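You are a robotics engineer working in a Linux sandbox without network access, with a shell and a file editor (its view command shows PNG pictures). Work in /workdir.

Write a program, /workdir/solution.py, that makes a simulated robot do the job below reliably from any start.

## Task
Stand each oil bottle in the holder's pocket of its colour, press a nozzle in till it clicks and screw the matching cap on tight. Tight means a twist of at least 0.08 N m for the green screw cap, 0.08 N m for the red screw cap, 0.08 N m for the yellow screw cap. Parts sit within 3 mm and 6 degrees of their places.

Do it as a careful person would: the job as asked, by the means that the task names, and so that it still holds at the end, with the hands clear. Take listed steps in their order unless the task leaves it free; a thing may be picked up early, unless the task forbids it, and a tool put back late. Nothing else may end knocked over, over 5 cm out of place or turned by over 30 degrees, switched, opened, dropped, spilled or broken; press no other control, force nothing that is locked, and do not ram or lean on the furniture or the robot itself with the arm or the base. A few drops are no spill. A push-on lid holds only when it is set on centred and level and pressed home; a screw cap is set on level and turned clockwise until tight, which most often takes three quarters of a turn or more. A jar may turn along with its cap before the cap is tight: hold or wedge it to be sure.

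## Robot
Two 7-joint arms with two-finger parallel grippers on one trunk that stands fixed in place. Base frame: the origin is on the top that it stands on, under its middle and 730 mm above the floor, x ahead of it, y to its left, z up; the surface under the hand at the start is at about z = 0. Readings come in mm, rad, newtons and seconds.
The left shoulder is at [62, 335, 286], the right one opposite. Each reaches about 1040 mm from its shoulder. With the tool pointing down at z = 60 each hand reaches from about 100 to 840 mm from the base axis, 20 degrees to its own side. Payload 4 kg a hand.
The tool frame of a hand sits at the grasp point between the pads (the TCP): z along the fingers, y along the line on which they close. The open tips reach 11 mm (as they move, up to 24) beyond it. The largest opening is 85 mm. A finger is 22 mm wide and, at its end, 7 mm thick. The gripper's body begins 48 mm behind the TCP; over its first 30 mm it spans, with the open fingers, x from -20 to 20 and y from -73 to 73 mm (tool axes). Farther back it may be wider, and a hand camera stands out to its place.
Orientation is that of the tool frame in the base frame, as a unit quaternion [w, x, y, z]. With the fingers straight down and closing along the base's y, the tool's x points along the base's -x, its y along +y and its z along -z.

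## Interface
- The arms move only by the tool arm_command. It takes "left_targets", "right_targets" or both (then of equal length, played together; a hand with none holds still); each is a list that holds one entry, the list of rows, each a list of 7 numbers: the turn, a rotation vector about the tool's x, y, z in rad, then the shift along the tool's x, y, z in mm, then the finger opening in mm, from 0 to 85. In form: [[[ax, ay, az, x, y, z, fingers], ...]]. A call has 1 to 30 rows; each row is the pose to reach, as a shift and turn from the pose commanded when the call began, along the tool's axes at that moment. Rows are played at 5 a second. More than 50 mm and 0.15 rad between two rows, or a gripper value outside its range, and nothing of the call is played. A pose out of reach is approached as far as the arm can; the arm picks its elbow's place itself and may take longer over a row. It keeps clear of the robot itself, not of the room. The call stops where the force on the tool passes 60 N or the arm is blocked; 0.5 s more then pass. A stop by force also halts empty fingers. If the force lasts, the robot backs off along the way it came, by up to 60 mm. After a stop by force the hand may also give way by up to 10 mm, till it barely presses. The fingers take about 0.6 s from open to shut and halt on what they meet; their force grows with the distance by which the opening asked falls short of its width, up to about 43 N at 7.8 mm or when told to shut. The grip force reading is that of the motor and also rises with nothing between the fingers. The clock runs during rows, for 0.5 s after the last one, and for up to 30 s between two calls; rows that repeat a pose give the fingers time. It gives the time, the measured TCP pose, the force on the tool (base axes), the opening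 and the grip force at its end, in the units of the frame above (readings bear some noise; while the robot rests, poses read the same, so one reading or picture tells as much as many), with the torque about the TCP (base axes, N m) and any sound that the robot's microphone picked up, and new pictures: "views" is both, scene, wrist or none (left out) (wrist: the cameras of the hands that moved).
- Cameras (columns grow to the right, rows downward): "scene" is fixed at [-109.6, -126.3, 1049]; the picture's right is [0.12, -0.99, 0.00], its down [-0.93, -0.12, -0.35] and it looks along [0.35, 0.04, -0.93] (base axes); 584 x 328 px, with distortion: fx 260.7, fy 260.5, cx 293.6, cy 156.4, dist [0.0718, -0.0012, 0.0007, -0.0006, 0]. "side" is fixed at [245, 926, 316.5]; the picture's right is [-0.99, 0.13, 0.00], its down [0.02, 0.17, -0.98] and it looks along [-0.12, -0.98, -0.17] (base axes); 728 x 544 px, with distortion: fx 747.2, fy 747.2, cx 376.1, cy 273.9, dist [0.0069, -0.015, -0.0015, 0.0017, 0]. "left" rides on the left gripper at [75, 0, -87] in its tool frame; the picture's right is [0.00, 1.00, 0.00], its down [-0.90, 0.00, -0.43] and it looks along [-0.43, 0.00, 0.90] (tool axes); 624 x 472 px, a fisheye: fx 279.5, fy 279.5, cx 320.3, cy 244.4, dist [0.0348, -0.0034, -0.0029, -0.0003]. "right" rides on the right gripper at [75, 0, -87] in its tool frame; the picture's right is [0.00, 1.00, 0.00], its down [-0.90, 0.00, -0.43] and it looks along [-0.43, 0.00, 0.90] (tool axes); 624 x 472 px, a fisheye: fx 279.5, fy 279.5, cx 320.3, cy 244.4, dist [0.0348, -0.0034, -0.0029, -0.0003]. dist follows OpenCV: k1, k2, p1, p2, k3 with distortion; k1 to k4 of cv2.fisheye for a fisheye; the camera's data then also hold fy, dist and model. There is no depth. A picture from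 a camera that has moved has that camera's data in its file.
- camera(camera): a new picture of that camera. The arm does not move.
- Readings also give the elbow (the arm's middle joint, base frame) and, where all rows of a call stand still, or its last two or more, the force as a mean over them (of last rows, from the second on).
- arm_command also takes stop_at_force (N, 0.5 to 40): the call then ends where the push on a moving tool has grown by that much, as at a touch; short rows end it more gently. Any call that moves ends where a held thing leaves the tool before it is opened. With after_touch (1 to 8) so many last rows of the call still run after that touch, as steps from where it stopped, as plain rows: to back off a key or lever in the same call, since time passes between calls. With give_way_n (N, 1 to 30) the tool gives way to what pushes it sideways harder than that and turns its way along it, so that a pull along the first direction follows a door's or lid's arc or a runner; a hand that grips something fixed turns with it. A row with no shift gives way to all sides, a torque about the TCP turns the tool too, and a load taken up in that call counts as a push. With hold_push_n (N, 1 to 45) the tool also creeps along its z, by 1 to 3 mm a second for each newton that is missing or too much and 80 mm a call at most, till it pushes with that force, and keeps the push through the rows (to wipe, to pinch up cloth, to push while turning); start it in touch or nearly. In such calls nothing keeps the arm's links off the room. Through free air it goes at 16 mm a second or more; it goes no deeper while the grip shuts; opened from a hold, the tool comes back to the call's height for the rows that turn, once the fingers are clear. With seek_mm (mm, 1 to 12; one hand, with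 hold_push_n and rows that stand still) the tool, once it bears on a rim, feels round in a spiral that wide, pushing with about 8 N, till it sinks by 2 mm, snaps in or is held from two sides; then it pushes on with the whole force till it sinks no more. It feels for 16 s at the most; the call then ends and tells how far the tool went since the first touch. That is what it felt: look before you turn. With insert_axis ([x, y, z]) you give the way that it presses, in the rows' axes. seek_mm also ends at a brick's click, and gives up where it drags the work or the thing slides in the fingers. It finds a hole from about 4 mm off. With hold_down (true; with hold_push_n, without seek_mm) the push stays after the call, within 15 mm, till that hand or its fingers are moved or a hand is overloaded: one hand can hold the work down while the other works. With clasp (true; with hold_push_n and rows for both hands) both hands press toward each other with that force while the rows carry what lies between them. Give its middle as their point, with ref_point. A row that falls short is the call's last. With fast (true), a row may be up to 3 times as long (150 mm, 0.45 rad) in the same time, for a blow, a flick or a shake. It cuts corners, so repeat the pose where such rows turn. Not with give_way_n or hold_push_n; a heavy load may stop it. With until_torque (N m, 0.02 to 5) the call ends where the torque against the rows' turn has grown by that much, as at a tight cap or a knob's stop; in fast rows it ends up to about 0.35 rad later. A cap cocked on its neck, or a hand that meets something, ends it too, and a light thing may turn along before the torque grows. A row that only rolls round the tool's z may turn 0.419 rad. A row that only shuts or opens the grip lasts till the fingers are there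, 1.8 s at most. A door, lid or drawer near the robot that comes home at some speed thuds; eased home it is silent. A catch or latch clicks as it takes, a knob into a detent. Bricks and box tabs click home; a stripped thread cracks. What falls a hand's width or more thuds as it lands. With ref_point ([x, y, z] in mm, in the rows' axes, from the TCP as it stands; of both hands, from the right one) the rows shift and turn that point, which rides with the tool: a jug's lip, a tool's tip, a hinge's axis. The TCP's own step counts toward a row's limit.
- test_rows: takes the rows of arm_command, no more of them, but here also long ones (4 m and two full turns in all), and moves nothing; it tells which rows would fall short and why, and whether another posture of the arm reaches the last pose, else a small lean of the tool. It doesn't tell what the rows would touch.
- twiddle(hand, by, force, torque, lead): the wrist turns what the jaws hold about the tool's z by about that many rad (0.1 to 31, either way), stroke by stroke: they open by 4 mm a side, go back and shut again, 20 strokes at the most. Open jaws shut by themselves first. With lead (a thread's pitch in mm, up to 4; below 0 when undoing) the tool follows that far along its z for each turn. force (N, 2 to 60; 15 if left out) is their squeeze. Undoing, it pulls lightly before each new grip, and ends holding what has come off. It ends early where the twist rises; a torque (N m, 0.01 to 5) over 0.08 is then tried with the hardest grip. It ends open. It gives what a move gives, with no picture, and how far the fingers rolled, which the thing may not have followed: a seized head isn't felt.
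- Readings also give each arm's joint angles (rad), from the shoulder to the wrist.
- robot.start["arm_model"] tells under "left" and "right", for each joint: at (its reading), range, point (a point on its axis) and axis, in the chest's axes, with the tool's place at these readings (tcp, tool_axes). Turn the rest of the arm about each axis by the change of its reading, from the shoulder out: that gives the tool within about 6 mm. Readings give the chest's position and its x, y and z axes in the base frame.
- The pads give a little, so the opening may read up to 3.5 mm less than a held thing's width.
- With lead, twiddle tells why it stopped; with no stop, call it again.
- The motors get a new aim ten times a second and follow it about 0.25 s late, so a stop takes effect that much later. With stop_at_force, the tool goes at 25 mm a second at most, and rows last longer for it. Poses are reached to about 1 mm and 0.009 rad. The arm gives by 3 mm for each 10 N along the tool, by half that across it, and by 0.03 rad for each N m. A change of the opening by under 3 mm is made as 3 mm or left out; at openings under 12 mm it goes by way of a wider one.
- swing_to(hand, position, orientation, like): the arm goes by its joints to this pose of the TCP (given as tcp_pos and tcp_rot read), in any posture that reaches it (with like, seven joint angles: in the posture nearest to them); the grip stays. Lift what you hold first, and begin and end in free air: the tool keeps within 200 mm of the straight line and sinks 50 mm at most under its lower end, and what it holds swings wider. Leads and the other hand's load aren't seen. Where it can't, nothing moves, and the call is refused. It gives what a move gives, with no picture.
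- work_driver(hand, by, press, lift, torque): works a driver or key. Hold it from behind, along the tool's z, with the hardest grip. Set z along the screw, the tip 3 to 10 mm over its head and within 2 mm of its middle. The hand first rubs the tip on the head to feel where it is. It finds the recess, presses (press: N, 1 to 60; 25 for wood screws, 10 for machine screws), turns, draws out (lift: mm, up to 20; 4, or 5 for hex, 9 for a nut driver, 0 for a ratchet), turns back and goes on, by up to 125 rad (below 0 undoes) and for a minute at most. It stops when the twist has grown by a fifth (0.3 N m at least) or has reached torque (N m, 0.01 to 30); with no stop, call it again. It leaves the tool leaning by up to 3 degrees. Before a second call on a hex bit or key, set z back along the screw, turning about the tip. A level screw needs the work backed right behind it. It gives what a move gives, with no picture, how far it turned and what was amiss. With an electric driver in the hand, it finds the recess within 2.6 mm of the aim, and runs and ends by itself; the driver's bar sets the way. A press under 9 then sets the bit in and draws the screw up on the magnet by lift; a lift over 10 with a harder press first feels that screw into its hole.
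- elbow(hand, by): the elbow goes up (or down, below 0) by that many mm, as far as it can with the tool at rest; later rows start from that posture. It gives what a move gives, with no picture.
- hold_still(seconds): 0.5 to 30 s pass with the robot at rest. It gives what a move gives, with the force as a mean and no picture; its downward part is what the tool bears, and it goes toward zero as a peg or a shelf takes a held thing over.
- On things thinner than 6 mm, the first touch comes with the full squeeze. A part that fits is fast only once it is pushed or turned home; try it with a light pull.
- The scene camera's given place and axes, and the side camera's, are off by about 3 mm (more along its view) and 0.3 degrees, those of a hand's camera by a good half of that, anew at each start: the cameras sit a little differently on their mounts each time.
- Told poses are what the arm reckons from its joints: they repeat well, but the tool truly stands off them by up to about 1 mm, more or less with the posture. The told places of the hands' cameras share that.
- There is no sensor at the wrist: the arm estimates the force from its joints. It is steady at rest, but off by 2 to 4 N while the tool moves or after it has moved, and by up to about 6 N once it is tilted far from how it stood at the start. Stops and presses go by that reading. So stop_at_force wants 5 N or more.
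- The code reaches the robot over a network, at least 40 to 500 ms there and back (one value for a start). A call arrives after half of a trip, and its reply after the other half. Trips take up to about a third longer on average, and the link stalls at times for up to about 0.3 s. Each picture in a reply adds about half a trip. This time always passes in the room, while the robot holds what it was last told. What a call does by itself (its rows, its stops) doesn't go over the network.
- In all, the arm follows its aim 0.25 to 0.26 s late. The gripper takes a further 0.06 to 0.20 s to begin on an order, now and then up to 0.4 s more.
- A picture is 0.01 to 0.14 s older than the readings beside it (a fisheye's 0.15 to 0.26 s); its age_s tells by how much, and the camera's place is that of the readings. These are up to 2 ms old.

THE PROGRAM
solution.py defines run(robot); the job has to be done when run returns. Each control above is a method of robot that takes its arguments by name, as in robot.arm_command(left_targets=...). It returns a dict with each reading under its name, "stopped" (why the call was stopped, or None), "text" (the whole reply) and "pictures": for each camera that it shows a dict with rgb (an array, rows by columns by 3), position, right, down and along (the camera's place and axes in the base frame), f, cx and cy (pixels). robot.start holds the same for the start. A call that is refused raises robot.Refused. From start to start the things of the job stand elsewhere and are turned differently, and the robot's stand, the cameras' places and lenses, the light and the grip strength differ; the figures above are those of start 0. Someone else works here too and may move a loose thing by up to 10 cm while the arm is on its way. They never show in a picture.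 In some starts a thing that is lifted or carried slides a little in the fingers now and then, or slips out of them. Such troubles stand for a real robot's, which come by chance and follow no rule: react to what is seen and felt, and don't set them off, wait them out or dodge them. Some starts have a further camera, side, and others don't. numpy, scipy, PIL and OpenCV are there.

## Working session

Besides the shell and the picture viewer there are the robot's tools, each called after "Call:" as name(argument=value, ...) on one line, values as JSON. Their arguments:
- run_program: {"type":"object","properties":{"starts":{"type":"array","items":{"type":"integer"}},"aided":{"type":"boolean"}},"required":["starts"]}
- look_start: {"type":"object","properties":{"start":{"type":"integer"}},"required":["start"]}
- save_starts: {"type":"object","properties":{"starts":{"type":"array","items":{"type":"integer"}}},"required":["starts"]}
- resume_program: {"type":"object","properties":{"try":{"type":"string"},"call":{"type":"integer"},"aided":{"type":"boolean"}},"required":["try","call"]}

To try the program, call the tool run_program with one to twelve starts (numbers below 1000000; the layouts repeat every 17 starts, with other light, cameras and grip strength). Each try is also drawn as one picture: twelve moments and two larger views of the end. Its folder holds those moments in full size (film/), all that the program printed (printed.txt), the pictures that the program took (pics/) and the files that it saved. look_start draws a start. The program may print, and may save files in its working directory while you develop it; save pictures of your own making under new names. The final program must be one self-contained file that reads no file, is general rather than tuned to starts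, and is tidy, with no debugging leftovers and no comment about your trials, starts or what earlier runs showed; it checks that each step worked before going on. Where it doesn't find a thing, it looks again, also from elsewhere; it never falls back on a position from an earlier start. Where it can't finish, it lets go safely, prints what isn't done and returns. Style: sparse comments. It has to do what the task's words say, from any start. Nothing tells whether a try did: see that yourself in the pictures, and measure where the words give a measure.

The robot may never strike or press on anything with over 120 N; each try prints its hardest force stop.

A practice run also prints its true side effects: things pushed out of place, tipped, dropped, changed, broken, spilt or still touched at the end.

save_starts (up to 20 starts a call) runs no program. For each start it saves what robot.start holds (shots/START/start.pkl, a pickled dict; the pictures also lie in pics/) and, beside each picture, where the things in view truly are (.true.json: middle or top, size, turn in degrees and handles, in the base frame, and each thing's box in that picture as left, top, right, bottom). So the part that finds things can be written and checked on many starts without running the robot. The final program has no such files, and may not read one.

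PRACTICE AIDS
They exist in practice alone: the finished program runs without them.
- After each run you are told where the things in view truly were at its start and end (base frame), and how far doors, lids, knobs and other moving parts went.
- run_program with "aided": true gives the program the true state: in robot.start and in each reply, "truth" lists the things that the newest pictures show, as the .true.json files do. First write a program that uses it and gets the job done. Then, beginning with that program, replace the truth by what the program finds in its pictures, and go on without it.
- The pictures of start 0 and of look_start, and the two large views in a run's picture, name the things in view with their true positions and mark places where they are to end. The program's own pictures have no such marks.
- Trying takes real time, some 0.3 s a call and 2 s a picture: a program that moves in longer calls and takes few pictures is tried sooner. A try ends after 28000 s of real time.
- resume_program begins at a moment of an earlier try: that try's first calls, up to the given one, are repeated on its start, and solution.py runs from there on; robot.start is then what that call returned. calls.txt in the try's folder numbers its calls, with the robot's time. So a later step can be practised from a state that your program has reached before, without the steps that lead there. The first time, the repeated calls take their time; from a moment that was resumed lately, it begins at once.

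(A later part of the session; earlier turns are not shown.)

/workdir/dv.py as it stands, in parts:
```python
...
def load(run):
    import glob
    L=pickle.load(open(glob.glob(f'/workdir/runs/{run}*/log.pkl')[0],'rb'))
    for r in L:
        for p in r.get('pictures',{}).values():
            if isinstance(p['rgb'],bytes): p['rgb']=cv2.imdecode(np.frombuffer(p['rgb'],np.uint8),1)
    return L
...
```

View /workdir/runs/026_start114/film.png

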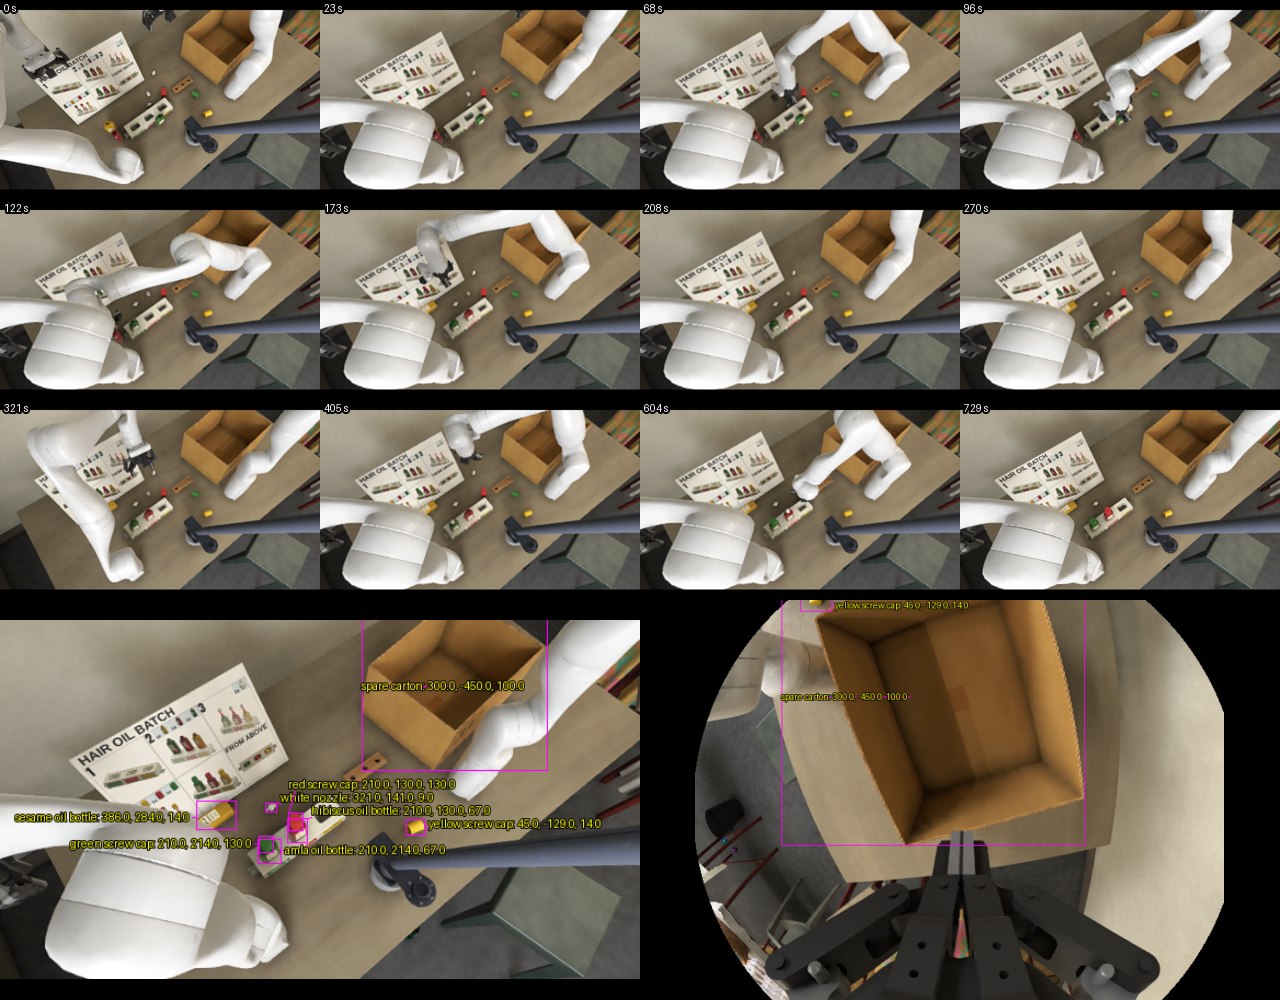

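```bash
cd /workdir && cat src/f_scene.py; cat src/a_geometry.py | sed -n 60,230p
```

```text
# ---------------------------------------------------------------- where things are

FIXTURE_AREA = ((0, 1100), (-850, 850), 0.0)
PART_AREA = ((-80, 860), (-620, 700), 0.0)
SURE = 0.45


def lying(angles, y=Z, pitch=0):
    return [turn(a * DEG * Z) @ turn(-pitch * DEG * Y) @ frame(y, X) for a in angles]


def leaning(kind, T):
    return kind == "bottle" and 0.12 < abs(T[2, 2]) < 0.96


# The ways in which a part may rest; those of a fallen bottle are relative to its heading.
POSTURES = {"bottle": [turn(a * DEG * Z) for a in range(0, 180, 45)],
            "fallen": [R for pitch in (0, 22, -22, 48) for y in (Z, Y) for R in lying((0, 180), y, pitch)],
            "cap": lying(range(0, 180, 45)) + [np.eye(3)], "nozzle": lying(range(0, 360, 45)) + [np.eye(3)]}


class Scene:
    """What is known of the things on the table."""

    def __init__(self, posts):
        self.posts = posts
        self.fixtures = [Thing("leaflet", "white"), Thing("carton", "wood"), Thing("holder", "white"),
                         Thing("stand", "wood")]
        self.holder = self.fixtures[2]
        self.bottles = [Thing("bottle", colour) for colour in COLOURS]
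        self.caps = [Thing("cap", colour) for colour in COLOURS]
        self.nozzles = [Thing("nozzle", "white") for _ in COLOURS]
        self.parts = self.bottles + self.caps + self.nozzles
        self.things = self.fixtures + self.parts
        self.pockets, self.held, self.ghosts, self.expected = None, None, [], []

    def pocket(self, colour):
        return self.holder.T @ pose((self.pockets[colour], 0, POCKET_FLOOR))

    def solids(self, *without):
        there = [thing for thing in self.things if thing.T is not None and thing not in without]
        return [solid for thing in there for solid in thing.solids()] + self.expected

    def on_table(self, points):
        """Which points lie well between things that stand on the table."""
        feet = [apply(thing.T, SHAPES[thing.kind][0]) for thing in self.fixtures if thing.T is not None]
        feet = np.vstack(feet + [(60, 380, 0), (60, -380, 0)])
        hull = cv2.convexHull(feet[feet[:, 2] < 1, :2].astype(np.float32))
        return np.array([cv2.pointPolygonTest(hull, (float(x), float(y)), True) > 15 for x, y, _ in points])

    def missing(self):
        return [thing for thing in self.things if thing.T is None and not thing.absent]

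    def riders(self, bottle):
        return [part for part in self.nozzles + self.caps if part.seat is bottle]

    def shift(self, thing, T):
        for rider in self.riders(thing):
            rider.T = pose(np.append(T[:2, 3], rider.T[2, 3]), rider.T[:3, :3])
        thing.T = T

    def fit(self, views, thing, T, reach=8.0, known=False):
        """Fits a thing by its colour or, where it is known to be there, by any edges if these do better."""
        shifts, turns = (X, Y), () if thing.kind in ("cap", "nozzle") and abs(T[2, 2]) > 0.96 else (Z,)
        if leaning(thing.kind, T) and len(views) > 1:
            shifts = turns = (X, Y, Z)
        fits = [fit(views, model_of(thing.kind, tone), T, self.solids(thing), shifts, turns, reach)
                for tone in (thing.colour, "any")[:1 + known]]
        return max(fits, key=lambda f: f.score)

    def may_rest(self, thing, T, slack=3.0):
        """Whether there is room for a thing at a pose, and something to bear it."""
        kind, solids = thing.kind, self.solids(thing) + self.posts
        share, middle, low = 0.75 if kind == "nozzle" else 0.5, Z * height(kind) / 2, lowest(kind, T)
        if low < -5 or clearance(apply(T, share * np.vstack(SHAPES[kind]) + (1 - share) * middle), 0.0, solids) <= 0:
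            return False
        if leaning(kind, T):
            balls = thing_balls(kind, T)
            return clearance(balls[:, :3], balls[:, 3], solids) < 3 * slack
        return low < 5 or clearance(np.append(apply(T, middle)[:2], low)[None], 0.0, solids) < slack

    def tops(self, part):
        """Areas above the table on which a part that has fallen may have landed."""
        for fixture in self.fixtures[2:]:
            if part.last is not None and fixture.T is not None and fixture.colour != part.colour:
                corners = apply(fixture.T, SHAPES[fixture.kind][0])
                (x0, y0, _), (x1, y1, top) = corners.min(0), corners.max(0)
                yield (x0, x1), (y0, y1), top

    def sightings(self, views, thing, area, thorough):
        """Fits of a thing at the likeliest places in an area, the best first."""
        kind, screens = thing.kind, self.solids(thing)
        if thing in self.fixtures:
            screens = [s for other in self.fixtures if other.T is not None for s in other.solids()]
            places = search(views, kind, thing.colour, area, screens, 5)
            fits = [self.fit(views, thing, standing(place, place[2]), 3 * PROBES[kind][0]) for place in places]
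            return sorted(fits, key=lambda f: -f.score * (f.seen > 0.2))[:1]

        def rank(f):
            return 0.08 * leaning(kind, f.T) - f.score

        fits, probes = [], [kind] + ["fallen"] * (kind == "bottle" and (thorough or thing.last is not None))
        for probe, area in itertools.product(probes, [area, *self.tops(thing)]):
            for place in search(views, probe, thing.colour, area, screens, 8 if kind == "nozzle" else 3):
                tries = [resting(kind, place, turn(place[2] * Z) @ R, area[2]) for R in POSTURES[probe]]
                tries = [(T, self.fit(views, thing, T, 8 if probe == kind else 18))
                         for T in tries if self.may_rest(thing, T, 8)]
                good = [f for T, f in tries if self.may_rest(thing, f.T) and leaning(kind, T) == leaning(kind, f.T)]
                fits += sorted(good, key=rank)[:1]
        return sorted(fits, key=rank)

    def in_pocket(self, views, bottle):
        """Tells whether a bottle is seen standing in its pocket, and if so takes note of it."""
        pocket = self.pocket(bottle.colour)
        f = self.fit(views, bottle, pocket, 4)
        if f.score < SURE or f.seen < 0.55 or apart(f.T, pocket)[0] > 5:
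            return False
        bottle.lose()
        bottle.seat = self.holder
        self.shift(bottle, f.T)
        self.remember(bottle, views)
        return True

    def find(self, views, things=None, area=None, least=0.0, thorough=False):
        """Looks for things in an area, or all over the table; if thorough, also for bottles that have fallen."""
        found = {}
        for thing in things or self.missing():
            if thing in self.bottles and self.pockets and self.in_pocket(views, thing):
                continue
            if thing in self.caps and self.bottles[self.caps.index(thing)] in self.missing() and not thorough:
                continue
            if str(thing) not in found:
                whole = PART_AREA if thing in self.parts else FIXTURE_AREA
                found[str(thing)] = self.sightings(views, thing, area or whole, thorough)
            for f in found[str(thing)]:
                doubted = sum(length(f.T[:3, 3] - place) < 30 for name, place in self.ghosts if name == str(thing))
                needed = SURE + 0.12 * (thing.kind in ("nozzle", "holder")) + 0.08 * doubted
                # From one side alone, a standing bottle and a fallen one can look alike.
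                twice = thing in self.bottles and (f.T[2, 2] < 0.5 or thing.T is None and thing.last is not None)
                if f.score > max(needed, least) and f.seen > (1.3 if twice else 0.55) and self.may_rest(thing, f.T):
                    thing.lose()
                    thing.T = f.T
                    self.remember(thing, views)
                    dbg("found", thing, thing.centre.round(1), thing.axis.round(2), round(f.score, 2), round(f.seen, 1))  #DBG
                    break

    def remember(self, thing, views):
        """Keeps the views that show a thing best, and turns a cap's pose end for end if they call for it."""
        model, solids = model_of(thing.kind, thing.colour), self.solids(thing)
        worth = {view: contour(view, model, thing.T, solids)[1] * view.scale(thing.centre) * view.trust
                 for view in thing.views + views}
        thing.views = [view for view in sorted(worth, key=worth.get, reverse=True)[:4] if worth[view] > 0.02]
        if thing.kind == "cap":
            thing.evidence += sum(open_end(view, self.fit([view], thing, thing.T, 4).T, solids) for view in views)
            if thing.evidence < 0:
                thing.T, thing.evidence = thing.T @ pose(Z * CAP_HEIGHT, turn(np.pi * Y)), -thing.evidence

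    def lookalikes(self, part):
        """Other poses at the same place that look much the same from afar."""
        turns = []
        if part.kind == "nozzle":
            turns = POSTURES["nozzle"] + lying(range(0, 360, 45), pitch=22) * (part.last is not None)
        elif part.kind == "bottle" and not part.upright:
            turns = [part.T[:3, :3] @ turn(np.pi * Y)]
        return [resting(part.kind, part.centre, R, lowest(part.kind, part.T)) for R in turns]

    def follow(self, view):
        """Checks all things against a new view, and refines their poses or finds where they have gone."""
        for thing in self.things:
            if thing.T is None or thing is self.held or view in thing.views or thing.seat in self.bottles:
                continue
            loose, scale = thing in self.parts and not thing.seat, view.scale(thing.centre)
            f = self.fit([view], thing, thing.T, 6 if thing in self.parts else 12)
            if f.seen < 0.15 or thing.seat and min(f.score, scale, 1.5 * unit(view.eye - thing.centre)[2]) < 0.6:
                continue
            if loose and scale > 0.75 and f.seen > 0.6:
                others = [self.fit([view], thing, T) for T in self.lookalikes(thing)]
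                other = max(others, key=lambda f: f.score, default=f)
                if other.score > max(0.65, f.score + 0.08) and other.T[:3, 2] @ thing.axis < 0.95:
                    dbg("turned", thing, other.T[:3, 2], round(f.score, 2), round(other.score, 2))  #DBG
                    f, thing.T, thing.views = other, other.T, []
            shift = length(apply(f.T, Z * height(thing.kind) / 2) - thing.centre)
            if f.score > SURE and shift < (3 + 2 / scale if thing in self.parts else 12):
                self.remember(thing, [view])
                thing.doubts = 0
                joint = self.fit(thing.views, thing, thing.T, 4) if view in thing.views else None
                if joint and joint.score > SURE:
                    self.shift(thing, joint.T)
            elif loose and f.seen > 0.7 and self.fit([view], thing, thing.T, 2, True).score < SURE:
                dbg("doubt", thing, round(f.score, 2), round(f.seen, 2), round(shift, 1))  #DBG
                before, (x, y, _) = thing.T, thing.centre
                thing.doubts += 1
                self.find([view], [thing], ((x - 130, x + 130), (y - 130, y + 130), 0.0), f.score + 0.25)
                if thing.T is before and (f.score < 0.3 or thing.doubts > 2):
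                    dbg("lost", thing)  #DBG
                    self.ghosts.append((str(thing), before[:3, 3]))
                    thing.lose()

    def read_labels(self, views):
        """Tells which pocket has which colour from the labels on the holder's side."""
        solids, places = self.solids(self.holder), (-POCKET_PITCH, 0, POCKET_PITCH)
        votes = np.zeros((3, 3))
        for side, view, (k, x) in itertools.product((1, -1), views, enumerate(places)):
            points = apply(self.holder.T, [(x + dx, side * 35, z) for dx in range(-28, 29, 7) for z in (12, 20, 28)])
            facing = side * unit(view.eye - points.mean(0)) @ self.holder.T[:3, 1]
            if facing * view.scale(points[0]) > 0.08:
                rgb, seen = view.sample(view.project(points)), view.sees(points, solids)
                votes[k] += [np.mean(view.tone(colour, rgb) * seen) for colour in COLOURS]
        orders = sorted(itertools.permutations(range(3)), key=lambda order: -votes[order, range(3)].sum())
        dbg("labels", votes.round(1).tolist())  #DBG
        if votes[orders[0], range(3)].sum() > votes[orders[1], range(3)].sum() + 0.6:
            self.pockets = {colour: places[k] for colour, k in zip(COLOURS, orders[0])}


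    x = unit(np.cross(y, z))
    return np.stack([x, np.cross(z, x), z], -1)


def heading(angle):
    return np.array([np.cos(angle), np.sin(angle), 0.0])


def moved(T, shift):
    return pose(T[:3, 3] + shift, T[:3, :3])


def apply(T, points):
    return np.asarray(points, float) @ np.swapaxes(T[..., :3, :3], -1, -2) + (
        T[:3, 3] if T.ndim == 2 else T[:, None, :3, 3])


def inverse(T):
    return np.linalg.inv(T)


def apart(A, B):
    """Distance and angle between two poses."""
    return length(A[:3, 3] - B[:3, 3]), length(turn_vector(A[:3, :3].T @ B[:3, :3]))


def between(A, B, step=25.0, angle=0.1):
    """Evenly spaced poses from just after A up to B."""
    shift, spin = B[:3, 3] - A[:3, 3], turn_vector(A[:3, :3].T @ B[:3, :3])
    n = int(max(length(shift) / step, length(spin) / angle)) + 1
    share = np.arange(1, n + 1)[:, None] / n
    poses = np.tile(np.eye(4), (n, 1, 1))
    poses[:, :3, :3], poses[:, :3, 3] = A[:3, :3] @ turn(share * spin), A[:3, 3] + share * shift
    return poses


def through(corners, step=25.0, angle=0.1):
    return np.concatenate([between(a, b, step, angle) for a, b in zip(corners, corners[1:])])


def ring(z, hx, hy=None, r=None, cx=0.0, cy=0.0, n=7):
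    """Outline of a rounded rectangle at height z; a circle if only hx is given."""
    hy, r = (hx, hx) if hy is None else (hy, r)
    a = np.concatenate([(k + np.linspace(0, 1, n)) * np.pi / 2 for k in range(4)])
    sx, sy = np.repeat([1, -1, -1, 1], n), np.repeat([1, 1, -1, -1], n)
    points = np.stack([cx + sx * (hx - r) + r * np.cos(a), cy + sy * (hy - r) + r * np.sin(a), 0 * a + z], 1)
    return points[length(points - np.roll(points, 1, 0)) > 1e-6]


class Solid(namedtuple("Solid", "T half r")):
    """A box with its four upright edges rounded, which may also be a cylinder."""

    def distance(self, points):
        q = np.abs((points - self.T[:3, 3]) @ self.T[:3, :3]) - (np.array(self.half) - (self.r, self.r, 0))
        x, y, z = q[..., 0], q[..., 1], q[..., 2]
        side = np.hypot(np.maximum(x, 0), np.maximum(y, 0)) + np.minimum(np.maximum(x, y), 0) - self.r
        return np.hypot(np.maximum(side, 0), np.maximum(z, 0)) + np.minimum(np.maximum(side, z), 0)

    def grown(self, by):
        return Solid(self.T, np.array(self.half) + by, self.r + by)

    def corners(self):
        return apply(self.T, np.vstack([ring(s * self.half[2], *self.half[:2], self.r, n=4) for s in (-1, 1)]))


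def rod(a, b, r):
    a, b = np.array(a, float), np.array(b, float)
    return Solid(pose((a + b) / 2, frame(np.array([0.3, 0.8, 0.52]), b - a)), (r, r, length(b - a) / 2), r)


def clearance(points, radii, solids, reach=60.0):
    """Least gap between each set of balls and the solids; gaps above reach count as reach."""
    flat = points.reshape(-1, 3)
    radii = np.broadcast_to(radii, points.shape[:-1]).ravel()
    gaps = np.full(len(flat), reach)
    squares = np.einsum("ij,ij->i", flat, flat)
    for solid in solids:
        centre = solid.T[:3, 3]
        near = np.flatnonzero(squares - 2 * flat @ centre + centre @ centre
                              < (radii + reach + length(solid.half)) ** 2)
        if len(near):
            gaps[near] = np.minimum(gaps[near], solid.distance(flat[near]) - radii[near])
    return gaps.reshape(points.shape[:-1]).min(-1)


# ---------------------------------------------------------------- the things

BOTTLE_HEIGHT, CAP_HEIGHT = 118.0, 38.5
PLUG_LENGTH, COLLAR_TOP, NOZZLE_HEIGHT = 8.0, 18.0, 27.0
HOLDER_HEIGHT, POCKET_PITCH, POCKET_FLOOR = 41.0, 85.0, 8.0
# Height of a part's foot over the foot of its bottle.
NOZZLE_HOME, CAP_LOOSE, CAP_TIGHT = 111.0, 109.0, 103.0

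# Each shape is a list of convex pieces; its origin is the middle of its foot.
SHAPES = {
    "bottle": [np.vstack([ring(0, 22.4, 13.4, 7.5), ring(86, 22.4, 13.4, 7.5), ring(94, 20, 13, 8.5), ring(103, 11.5)]),
               np.vstack([ring(103, 9.7), ring(BOTTLE_HEIGHT, 9.7)])],
    "cap": [np.vstack([ring(0, 14.1), ring(37.5, 14.1), ring(CAP_HEIGHT, 13.2)])],
    "nozzle": [np.vstack([ring(0, 5.1), ring(1.2, 6.3), ring(PLUG_LENGTH, 6.3)]),
               np.vstack([ring(PLUG_LENGTH, 9), ring(COLLAR_TOP, 9)]),
               np.vstack([ring(COLLAR_TOP, 4.7), ring(NOZZLE_HEIGHT, 2.6)])],
    "holder": [np.vstack([ring(0, 130, 35, 0), ring(HOLDER_HEIGHT, 130, 35, 0)])],
    "stand": [np.vstack([ring(0, 65, 20, 0), ring(14, 65, 20, 0)])],
    "carton": [np.vstack([ring(0, 180, 140, 0), ring(200, 180, 140, 0)])],
    "leaflet": [np.vstack([ring(0, 210, 1, 0, cy=-95), ring(265, 210, 1, 0, cy=64)])],
}


def bounding_solid(piece):
    low, high = piece.min(0), piece.max(0)
    half = (high - low) / 2
    return Solid(pose((low + high) / 2), half, half[0] if length(piece[:, :2]).max() < half[0] + 0.1 else 0.0)


SOLIDS = {kind: [bounding_solid(piece) for piece in pieces] for kind, pieces in SHAPES.items()}
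SOLIDS["bottle"][0] = SOLIDS["bottle"][0]._replace(r=6.0).grown(0.6)
SOLIDS["holder"].append(Solid(pose((0, 0, 3)), (152, 11, 3), 0.0))
SOLIDS["leaflet"] = [Solid(pose((0, -15.5, 132.5), turn(-31 * DEG * X)), (210, 3, 156), 0.0),
                     Solid(pose((0, 0, 2)), (210, 97, 2), 0.0),
                     Solid(pose((0, 48, 85)), (150, 40, 85), 0.0)]


class Thing:
    def __init__(self, kind, colour):
        self.kind, self.colour = kind, colour
        self.T, self.last, self.absent, self.failures = None, None, False, 0
        self.lose()

    def lose(self):
        self.last = self.last if self.T is None else self.T
        self.T, self.seat, self.done, self.clicked = None, None, False, False
        self.views, self.evidence, self.doubts, self.looks = [], 0.0, 0, 0

    def __str__(self):
        return f"{self.colour} {self.kind}"

    @property
    def axis(self):
        return self.T[:3, 2]

    @property
    def centre(self):
        return self.T[:3, 3] + self.axis * height(self.kind) / 2

    @property
    def upright(self):
        return self.axis[2] > 0.96

    def solids(self, T=None):
        T = self.T if T is None else T
        return [solid._replace(T=T @ solid.T) for solid in SOLIDS[self.kind]]


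def height(kind):
    return SHAPES[kind][-1][:, 2].max()


def standing(xy, yaw=0.0, z=0.0):
    return pose((xy[0], xy[1], z), turn(yaw * Z))


def lowest(kind, T):
    return apply(T, np.vstack(SHAPES[kind]))[:, 2].min()


def resting(kind, centre, R, level=0.0):
    """Pose of a thing that is turned by R and rests on a level with its middle over centre."""
    T = pose(np.append(centre[:2], 0) - R[:, 2] * height(kind) / 2, R)
    return moved(T, Z * (level - lowest(kind, T)))
```

```bash
cd /workdir && cat runs/025_start103/printed.txt; grep -v "^  \.\[" runs/026_start103/out.txt | cut -c1-160 | head -80
```

```text
the white nozzle is not where it was; trying again
no way to take the white nozzle; trying again
no way to take the white nozzle; trying again
no way to take the white nozzle; trying again
no way to take the white nozzle; trying again
Not done: the yellow bottle has no nozzle clicked in; the yellow bottle has no cap screwed tight
  # found white leaflet [463.3 239.1 132.5] [0. 0. 1.] 0.81 1.0
  # found white holder [421.1 -38.7  20.5] [0. 0. 1.] 0.9 1.3
  # found wood stand [685.9   7.3   7. ] [0. 0. 1.] 0.93 1.0
  # found green bottle [ 110.6 -186.5   59. ] [0. 0. 1.] 0.85 1.2
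  # found red bottle [ 312.4 -126.6   59. ] [0. 0. 1.] 0.81 1.2
  # found yellow bottle [ 122.6 -117.7   59. ] [0. 0. 1.] 0.82 1.1
  # found green cap [ 676.3 -316.6   14.1] [ 0.72 -0.69  0.  ] 0.89 0.8
  # found red cap [ 434.8 -136.    14.1] [0.87 0.5  0.  ] 0.96 1.1
  # found yellow cap [472.2  62.6  14.1] [ 0.99 -0.14  0.  ] 0.79 1.1
  # found white nozzle [740.7 -50.3   9. ] [ 1.   -0.09  0.  ] 0.86 0.9
  # found white nozzle [ 511.3 -143.9    9. ] [-0.86  0.51  0.  ] 0.78 1.1
  # found white nozzle [ 478.  -206.3    9. ] [-0.99 -0.16  0.  ] 0.68 1.0
  # found wood carton [958.1  88.2 100. ] [0. 0. 1.] 0.5 0.9
  # labels [[1.1, 0.0, 0.0], [0.0, 1.8, 0.0], [0.0, 0.0, 1.5]]
  # turned white nozzle [ 0.67 -0.74  0.  ] 0.64 0.94
  # ===== green bottle left to white holder tilts 10 10
  # doubt red bottle 0.38 1.0 1.1
  # doubt yellow bottle 0.36 1.0 0.4
  # found yellow bottle [ 119.6 -119.    59. ] [0. 0. 1.] 0.65 1.0
  # close green bottle 0.76 1.0 [0.2 0.1 0. ] [0.1 0.2 0. ]
  # width 28.2 28.0
  # hand green bottle - TRUE [-0.2  0.1 -0.1] tilt 0 (expected 0)
  # lower -0.2
  # ===== red bottle left to white holder tilts 0 0
  # close red bottle 0.75 1.0 [0.2 0.5 0. ] [0.2 0.5 0. ]
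  # width 28.2 28.0
  # hand red bottle - TRUE [0.5 0.  0.3] tilt 0 (expected 0)
  # lower 0.1
  # ===== yellow bottle left to white holder tilts 0 0
  # close yellow bottle 0.8 1.0 [-0.1  0.   0. ] [-0.3  0.  -0. ]
  # width 28.2 28.0
  # hand yellow bottle - TRUE [0.6 0.2 4.1] tilt 1 (expected 0)
  # lower 4.3
  # ===== white nozzle right to green bottle tilts 50 40
  # close white nozzle 0.95 1.0 [0.1 0.8 0. ] [0.8 1.5 0. ]
  # width 17.6 18.0
  # off nozzle -1.0 -1.0
  # hand white nozzle - TRUE [-0.1 -0.6 -0.5] tilt 1 (expected 0)
  # lower 5.0
  # push 3.5 False
  # lower 2.7
  # push 4.4 True
  # ===== white nozzle right to red bottle tilts 20 70
  # close white nozzle 0.94 1.0 [0.4 0.4 0. ] [1.6 0.9 0. ]
  # width 17.9 18.0
  # off nozzle 0.0 -1.0
  # hand white nozzle - TRUE [-0.5  0.  -0.5] tilt 0 (expected 0)
  # lower 4.2
  # push 5.8 True
  # lower -1.2
  # push 0.7 False
  # ===== white nozzle right to None tilts 10 10
  # close white nozzle 0.93 1.0 [-0. -0.  0.] [0.5 1.2 0. ]
  # width 17.9 18.0
  # off nozzle 113.0 -100.0
  # hand white nozzle - TRUE [-0.5  0.6 -0.3] tilt 90 (expected 90)
  # lower -0.1
  # ===== white nozzle right to yellow bottle tilts 20 70
  # close white nozzle 0.95 1.0 [ 0.  -0.2  0. ] [ 0.1 -0.3  0. ]
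  # width 17.9 18.0
  # off nozzle -1.0 1.0
  # hand white nozzle - TRUE [-0.6 -0.6  1. ] tilt 0 (expected 0)
  # lower 6.5
  # lower 6.7
  # lower 6.4
  # lower 6.3
  # push 5.6 True
  # lower -1.0
  # push 0.4 False
  # ===== green cap right to green bottle tilts 20 70
  # close green cap 0.92 1.0 [-0.4  0.1  0. ] [-1.1 -0.4  0. ]
  # width 28.2 28.0
  # off cap 0.0 -2.0
  # hand green cap - TRUE [-1.1 -0.4  0.1] tilt 0 (expected 0)
  # lower -1.5
  # lower -0.4
  # pinch 28.2
  # lower -0.4
  # ===== red cap right to red bottle tilts 33 60
  # close red cap 0.9 1.0 [0.5 0.3 0. ] [0.8 0.5 0. ]
```

```bash
cd /workdir && python3 - <<'E'
import dv
L=dv.load('026_start103')
for t in L[0]['truth']: print(t['name'],t['centre'],t['yaw'])
E
grep -h "carton" runs/02[046]_*/out.txt | grep found | awk '{print $(NF-1), $NF}' | sort -n | head -20 | tr '\n' ';'; echo; grep -h "leaflet" runs/02[046]_*/out.txt | grep found | awk '{print $(NF-1), $NF}' | sort -n | head -10 | tr '\n' ';'; ls runs/025_start103/pics | tail -30 | tr '\n' ' '
```

```text
amla oil bottle [109.0, -188.0, 59.0] -89.0
hibiscus oil bottle [312.0, -128.0, 59.0] -114.0
sesame oil bottle [119.0, -119.0, 59.0] -161.0
white nozzle [740.0, -52.0, 9.0] 97.0
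green screw cap [675.0, -319.0, 14.0] 137.0
white nozzle [512.0, -146.0, 9.0] -138.0
red screw cap [434.0, -138.0, 14.0] -150.0
white nozzle [477.0, -207.0, 9.0] 11.0
yellow screw cap [470.0, 61.0, 14.0] 172.0
leaflet [461.0, 245.0, 133.0] -2.0
nozzle stand [685.0, 5.0, 7.0] 0.0
0.5 0.9;0.61 1.3;0.65 1.5;0.66 1.2;0.67 1.3;0.69 1.4;0.7 1.3;0.7 1.3;0.72 1.2;0.72 1.4;0.73 1.4;0.74 1.1;0.74 1.1;0.74 1.1;0.74 1.1;0.76 1.1;0.76 1.2;0.76 1.3;0.76 1.6;0.77 1.1;
0.47 0.6;0.69 1.0;0.79 0.7;0.79 0.9;0.79 1.0;0.81 1.0;0.84 0.9;0.84 1.0;0.84 1.0;0.84 1.0;227_right.json 227_right.png 247_right.json 247_right.png 251_scene.json 251_scene.png 256_right.json 256_right.png 258_right.json 258_right.png 260_right.json 260_right.png 263_right.json 263_right.png 266_right.json 266_right.png 270_right.json 270_right.png 281_right.json 281_right.png 287_right.json 287_right.png 307_right.json 307_right.png 311_right.json 311_right.png 321_right.json 321_right.png 328_right.json 328_right.png 
```

View /workdir/runs/025_start103/film.png

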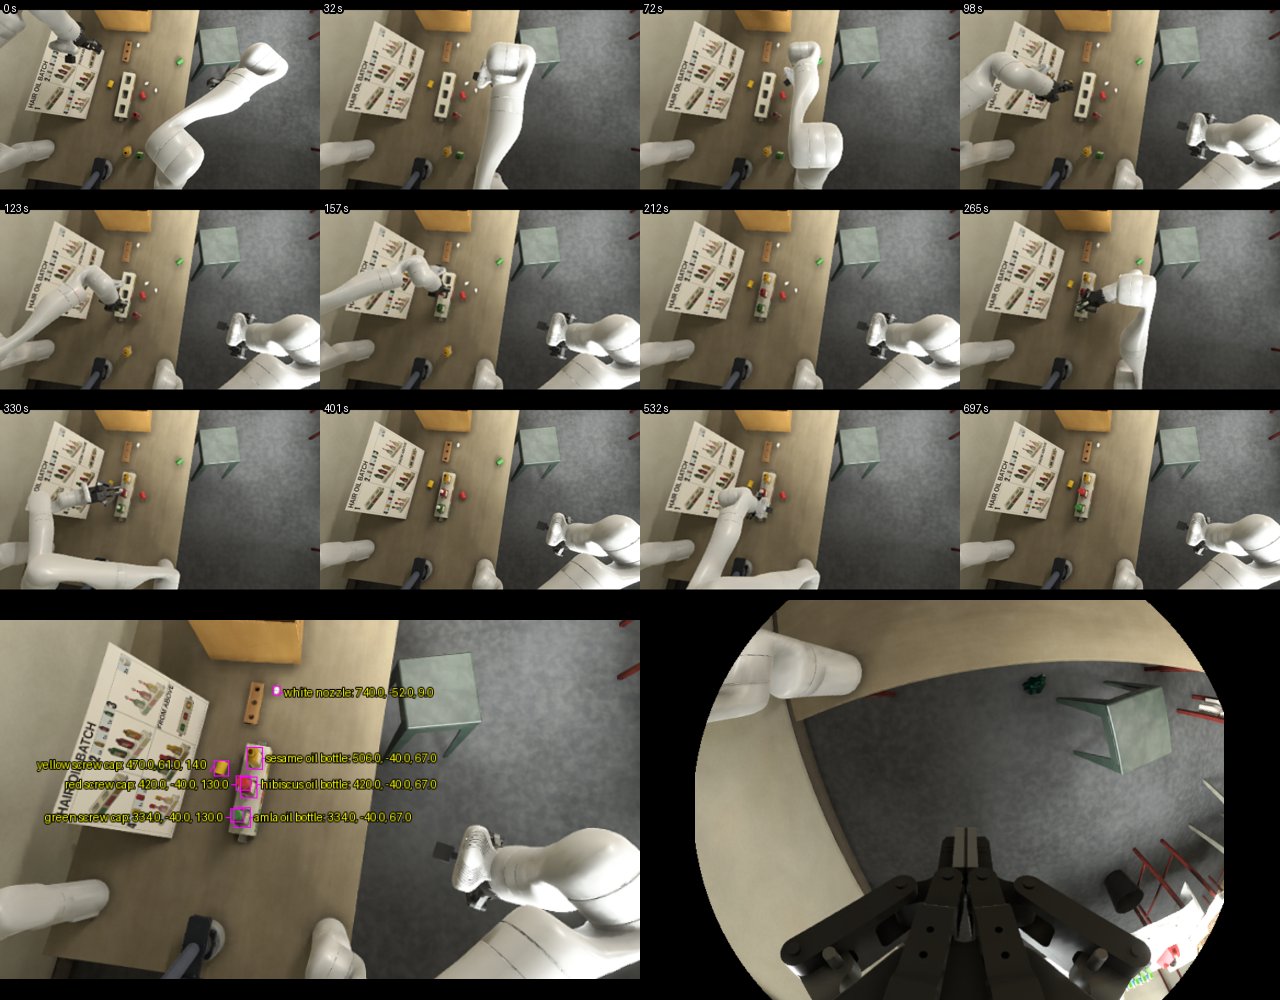

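```bash
cd /workdir && sed -n 1,140p src/e_vision.py; ls runs/025_start103/pics | grep png | tr '\n' ' '; cat runs/025_start103/pics/$(ls runs/025_start103/pics | grep right.json | head -1); head -30 runs/025_start103/calls.txt | cut -c1-220
```

```text
# ---------------------------------------------------------------- seeing

def ramp(value, low, high):
    return np.clip((value - low) / (high - low), 0, 1)


def log_colour(rgb):
    """Redness, blueness and lightness."""
    log = np.log(rgb + np.float32(5))
    return np.stack([log[..., 0] - log[..., 1], log[..., 2] - log[..., 1], log.mean(-1)], -1)


# How well a colour, taken relative to the table's, goes with each material.
TONES = {
    "green": lambda a, b, l: ramp(-a, 0.1, 0.3) * ramp(-b, -0.15, 0.0),
    "red": lambda a, b, l: ramp(a + 0.35 * b, 0.22, 0.45),
    "yellow": lambda a, b, l: ramp(-b, 0.3, 0.65) * ramp(0.07 - 0.27 * b - a, -0.05, 0.05) * ramp(a, -0.25, -0.1),
    "white": lambda a, b, l: np.clip(l + 2 * np.minimum(b, 0.2) - 2 * np.maximum(abs(a + 0.05) - 0.1, 0), -0.6, 1.5),
    "wood": lambda a, b, l: ramp(a - 0.4 * b, 0.1, 0.25) * ramp(a + 0.27 * b, -0.02, 0.08) * ramp(-b, 0.0, 0.1),
    "light": lambda a, b, l: 5 + 1.5 * l,
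}
TABLE_POINTS = np.stack(np.meshgrid(np.arange(0, 760, 12.0), np.arange(-450, 560, 12.0), [0.0]), -1).reshape(-1, 3)


class View:
    """A picture, its camera, and the parts of the robot that were in the way."""

    def __init__(self, picture, tool=None, screens=()):
        self.R = np.array([picture["right"], picture["down"], picture["along"]])
        self.told = self.eye = np.array(picture["position"], float)
        self.K = np.array([[picture["f"], 0, picture["cx"]], [0, picture["fy"], picture["cy"]], [0, 0, 1]])
        self.dist, self.fisheye = np.array(picture["dist"], float), picture["model"] == "fisheye"
        self.rgb, self.tool, self.screens = picture["rgb"], tool, list(screens)
        self.trust = 1.0 if tool is not None else 0.3
        self.table = np.array([0.1, -0.25, 4.6])

    def table_colours(self, solids):
        points = TABLE_POINTS[self.sees(TABLE_POINTS, solids)]
        return log_colour(self.sample(self.project(points))), length(points - self.eye) ** -2.0

    def gauge(self, tint, solids):
        """Takes the bare table, whose tint in this camera is known, as the reference for all colours."""
        colours, weight = self.table_colours(solids)
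        bare = length((colours[:, :2] - tint) / (0.04, 0.07)) < 1
        self.table = np.append(tint, np.average(colours[bare, 2], 0, weight[bare]) if bare.sum() > 10 else 4.5)

    def project(self, points):
        x, y, z = np.moveaxis((points - self.eye) @ self.R.T, -1, 0)
        d = self.dist
        if self.fisheye:
            r = np.hypot(x, y) + 1e-9
            t = np.minimum(np.arctan2(r, z), 1.5)
            s = t * (1 + t ** 2 * (d[0] + t ** 2 * (d[1] + t ** 2 * (d[2] + t ** 2 * d[3])))) / r
            u, v = x * s, y * s
        else:
            z = np.maximum(z, np.hypot(x, y) / 1.7 + 1e-9)
            x, y = x / z, y / z
            r = x * x + y * y
            s = 1 + r * (d[0] + r * (d[1] + r * d[4]))
            u, v = x * s + 2 * d[2] * x * y + d[3] * (r + 2 * x * x), y * s + d[2] * (r + 2 * y * y) + 2 * d[3] * x * y
        return np.stack([u, v], -1) * self.K.diagonal()[:2] + self.K[:2, 2]

    def rays(self, pixels):
        undistort = cv2.fisheye.undistortPoints if self.fisheye else cv2.undistortPoints
        flat = undistort(np.array(pixels, float).reshape(-1, 1, 2), self.K, self.dist).reshape(-1, 2)
        return unit(np.c_[flat, np.ones(len(flat))] @ self.R)

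    def sees(self, points, solids=()):
        """Which points are in the picture and not behind a solid."""
        flat = points.reshape(-1, 3)
        size = np.array(self.rgb.shape[1::-1])
        seen = (np.abs(self.project(flat) - size / 2) < size / 2 - 4).all(1)
        seen &= unit(flat - self.eye) @ self.R[2] > (0.55 if self.fisheye else 0.52)
        for solid in self.screens + list(solids):
            index = np.flatnonzero(seen)
            start = (self.eye - solid.T[:3, 3]) @ solid.T[:3, :3]
            if (np.abs(start) > solid.half).any():
                way = solid.T[:3, :3].T @ (flat[index] - self.eye).T + 1e-9
                middle, span = -start[:, None] / way, np.array(solid.half)[:, None] / np.abs(way)
                seen[index] = np.maximum((middle - span).max(0), 0) > np.minimum((middle + span).min(0), 1)
        return seen.reshape(points.shape[:-1])

    def narrowed(self, solids, point, size):
        """This view with just those screens and solids that may hide a thing at a point."""
        view, way = copy.copy(self), np.linspace(self.eye, point, 24)
        view.screens = [s for s in self.screens + list(solids)
                        if s.distance(way).min() < size + s.r / 2 + length(self.eye - point) / 40]
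        return view

    def shaded(self, point):
        """This view with the table round a point as the reference for lightness, if it is darker there."""
        view, around = copy.copy(self), point * (1, 1, 0) + ring(0, 24, n=5)
        around = around[self.sees(around)]
        if len(around) > 3:
            light = np.median(log_colour(self.sample(self.project(around)))[:, 2])
            view.table = np.append(self.table[:2], min(self.table[2], light))
        return view

    def sample(self, pixels):
        flat = pixels.reshape(-1, 2)
        rgb = [map_coordinates(self.rgb[..., k], flat.T[::-1], np.float32, 1, "nearest") for k in range(3)]
        return np.stack(rgb, -1).reshape(*pixels.shape[:-1], 3)

    def tone(self, name, rgb):
        return TONES[name](*np.moveaxis(log_colour(rgb) - self.table, -1, 0))

    def scale(self, point):
        """Pixels for each mm at a point."""
        return self.K[0, 0] / length(point - self.eye)

    def outline(self, pieces):
        """Points on the silhouette of convex pieces, and the outward normals there in the picture."""
        middle = np.vstack(pieces).mean(0)
        R = frame(self.R[1], unit(np.vstack(pieces) - self.eye).mean(0))
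        step = max(1.5 / self.scale(middle), np.ptp(np.vstack(pieces), axis=0).max() / 60)

        def flatten(points):
            local = (points - self.eye) @ R
            return (1000 * local[:, :2] / np.maximum(local[:, 2:], 1)).astype(np.float32)

        rims = [piece[cv2.convexHull(flatten(piece), returnPoints=False)[:, 0]] for piece in pieces]
        points, tangents = [], []
        for rim in rims:
            edges = np.roll(rim, -1, 0) - rim
            ends = np.cumsum(length(edges))
            along = np.arange(step / 2, ends[-1], step)
            k = np.searchsorted(ends, along)
            on = rim[k] + edges[k] - unit(edges[k]) * (ends[k] - along)[:, None]
            free = np.ones(len(on), bool)
            for other in rims:
                if other is not rim:
                    corners = flatten(other)
                    sides, to = unit(np.roll(corners, -1, 0) - corners), flatten(on)[:, None] - corners
                    free &= (sides[:, 0] * to[..., 1] - sides[:, 1] * to[..., 0]).min(1) < -0.3
            points.append(on[free])
            tangents.append(unit(edges[k])[free])
        points = np.vstack(points)
        tangents = unit(self.project(points + 0.1 * np.vstack(tangents)) - self.project(points))
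        return points, tangents[:, ::-1] * (1, -1)

000_left.png 000_right.png 000_scene.png 000_side.png 009_scene.png 011_left.png 013_right.png 018_right.png 022_right.png 026_right.png 030_right.png 034_right.png 038_right.png 048_left.png 053_left.png 066_left.png 072_left.png 076_left.png 089_left.png 094_left.png 099_left.png 110_left.png 120_right.png 124_right.png 129_right.png 135_right.png 139_right.png 159_right.png 167_right.png 191_right.png 195_right.png 222_right.png 227_right.png 247_right.png 251_scene.png 256_right.png 258_right.png 260_right.png 263_right.png 266_right.png 270_right.png 281_right.png 287_right.png 307_right.png 311_right.png 321_right.png 328_right.png {"position": [403.0, -497.7, 393.1], "right": [-0.0013, 1.0, -0.0016], "down": [0.9022, 0.0018, 0.4312], "along": [0.4312, -0.0009, -0.9022], "f": 279.5, "cx": 320.3, "cy": 244.4, "fy": 279.5, "dist": [0.0348, -0.0034, -0.0029, -0.0003], "model": "fisheye", "age_s": 0.21}1 0.9 s test_rows
2 1.8 s arm_command
3 4.7 s swing_to
4 6.7 s swing_to
5 20.7 s swing_to
6 21.9 s hold_still
7 22.0 s camera
8 23.3 s hold_still
9 23.4 s camera
10 25.1 s hold_still
11 25.3 s camera
12 32.1 s swing_to
13 34.8 s swing_to
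14 35.9 s hold_still
15 36.1 s camera
16 44.8 s swing_to
17 45.9 s hold_still
18 46.1 s camera
19 54.1 s swing_to
20 55.3 s hold_still
21 55.4 s camera
22 63.7 s swing_to
23 64.8 s hold_still
24 65.0 s camera
25 72.4 s swing_to
26 73.6 s hold_still
27 73.8 s camera
28 77.5 s swing_to
29 78.6 s hold_still
30 78.8 s camera
```

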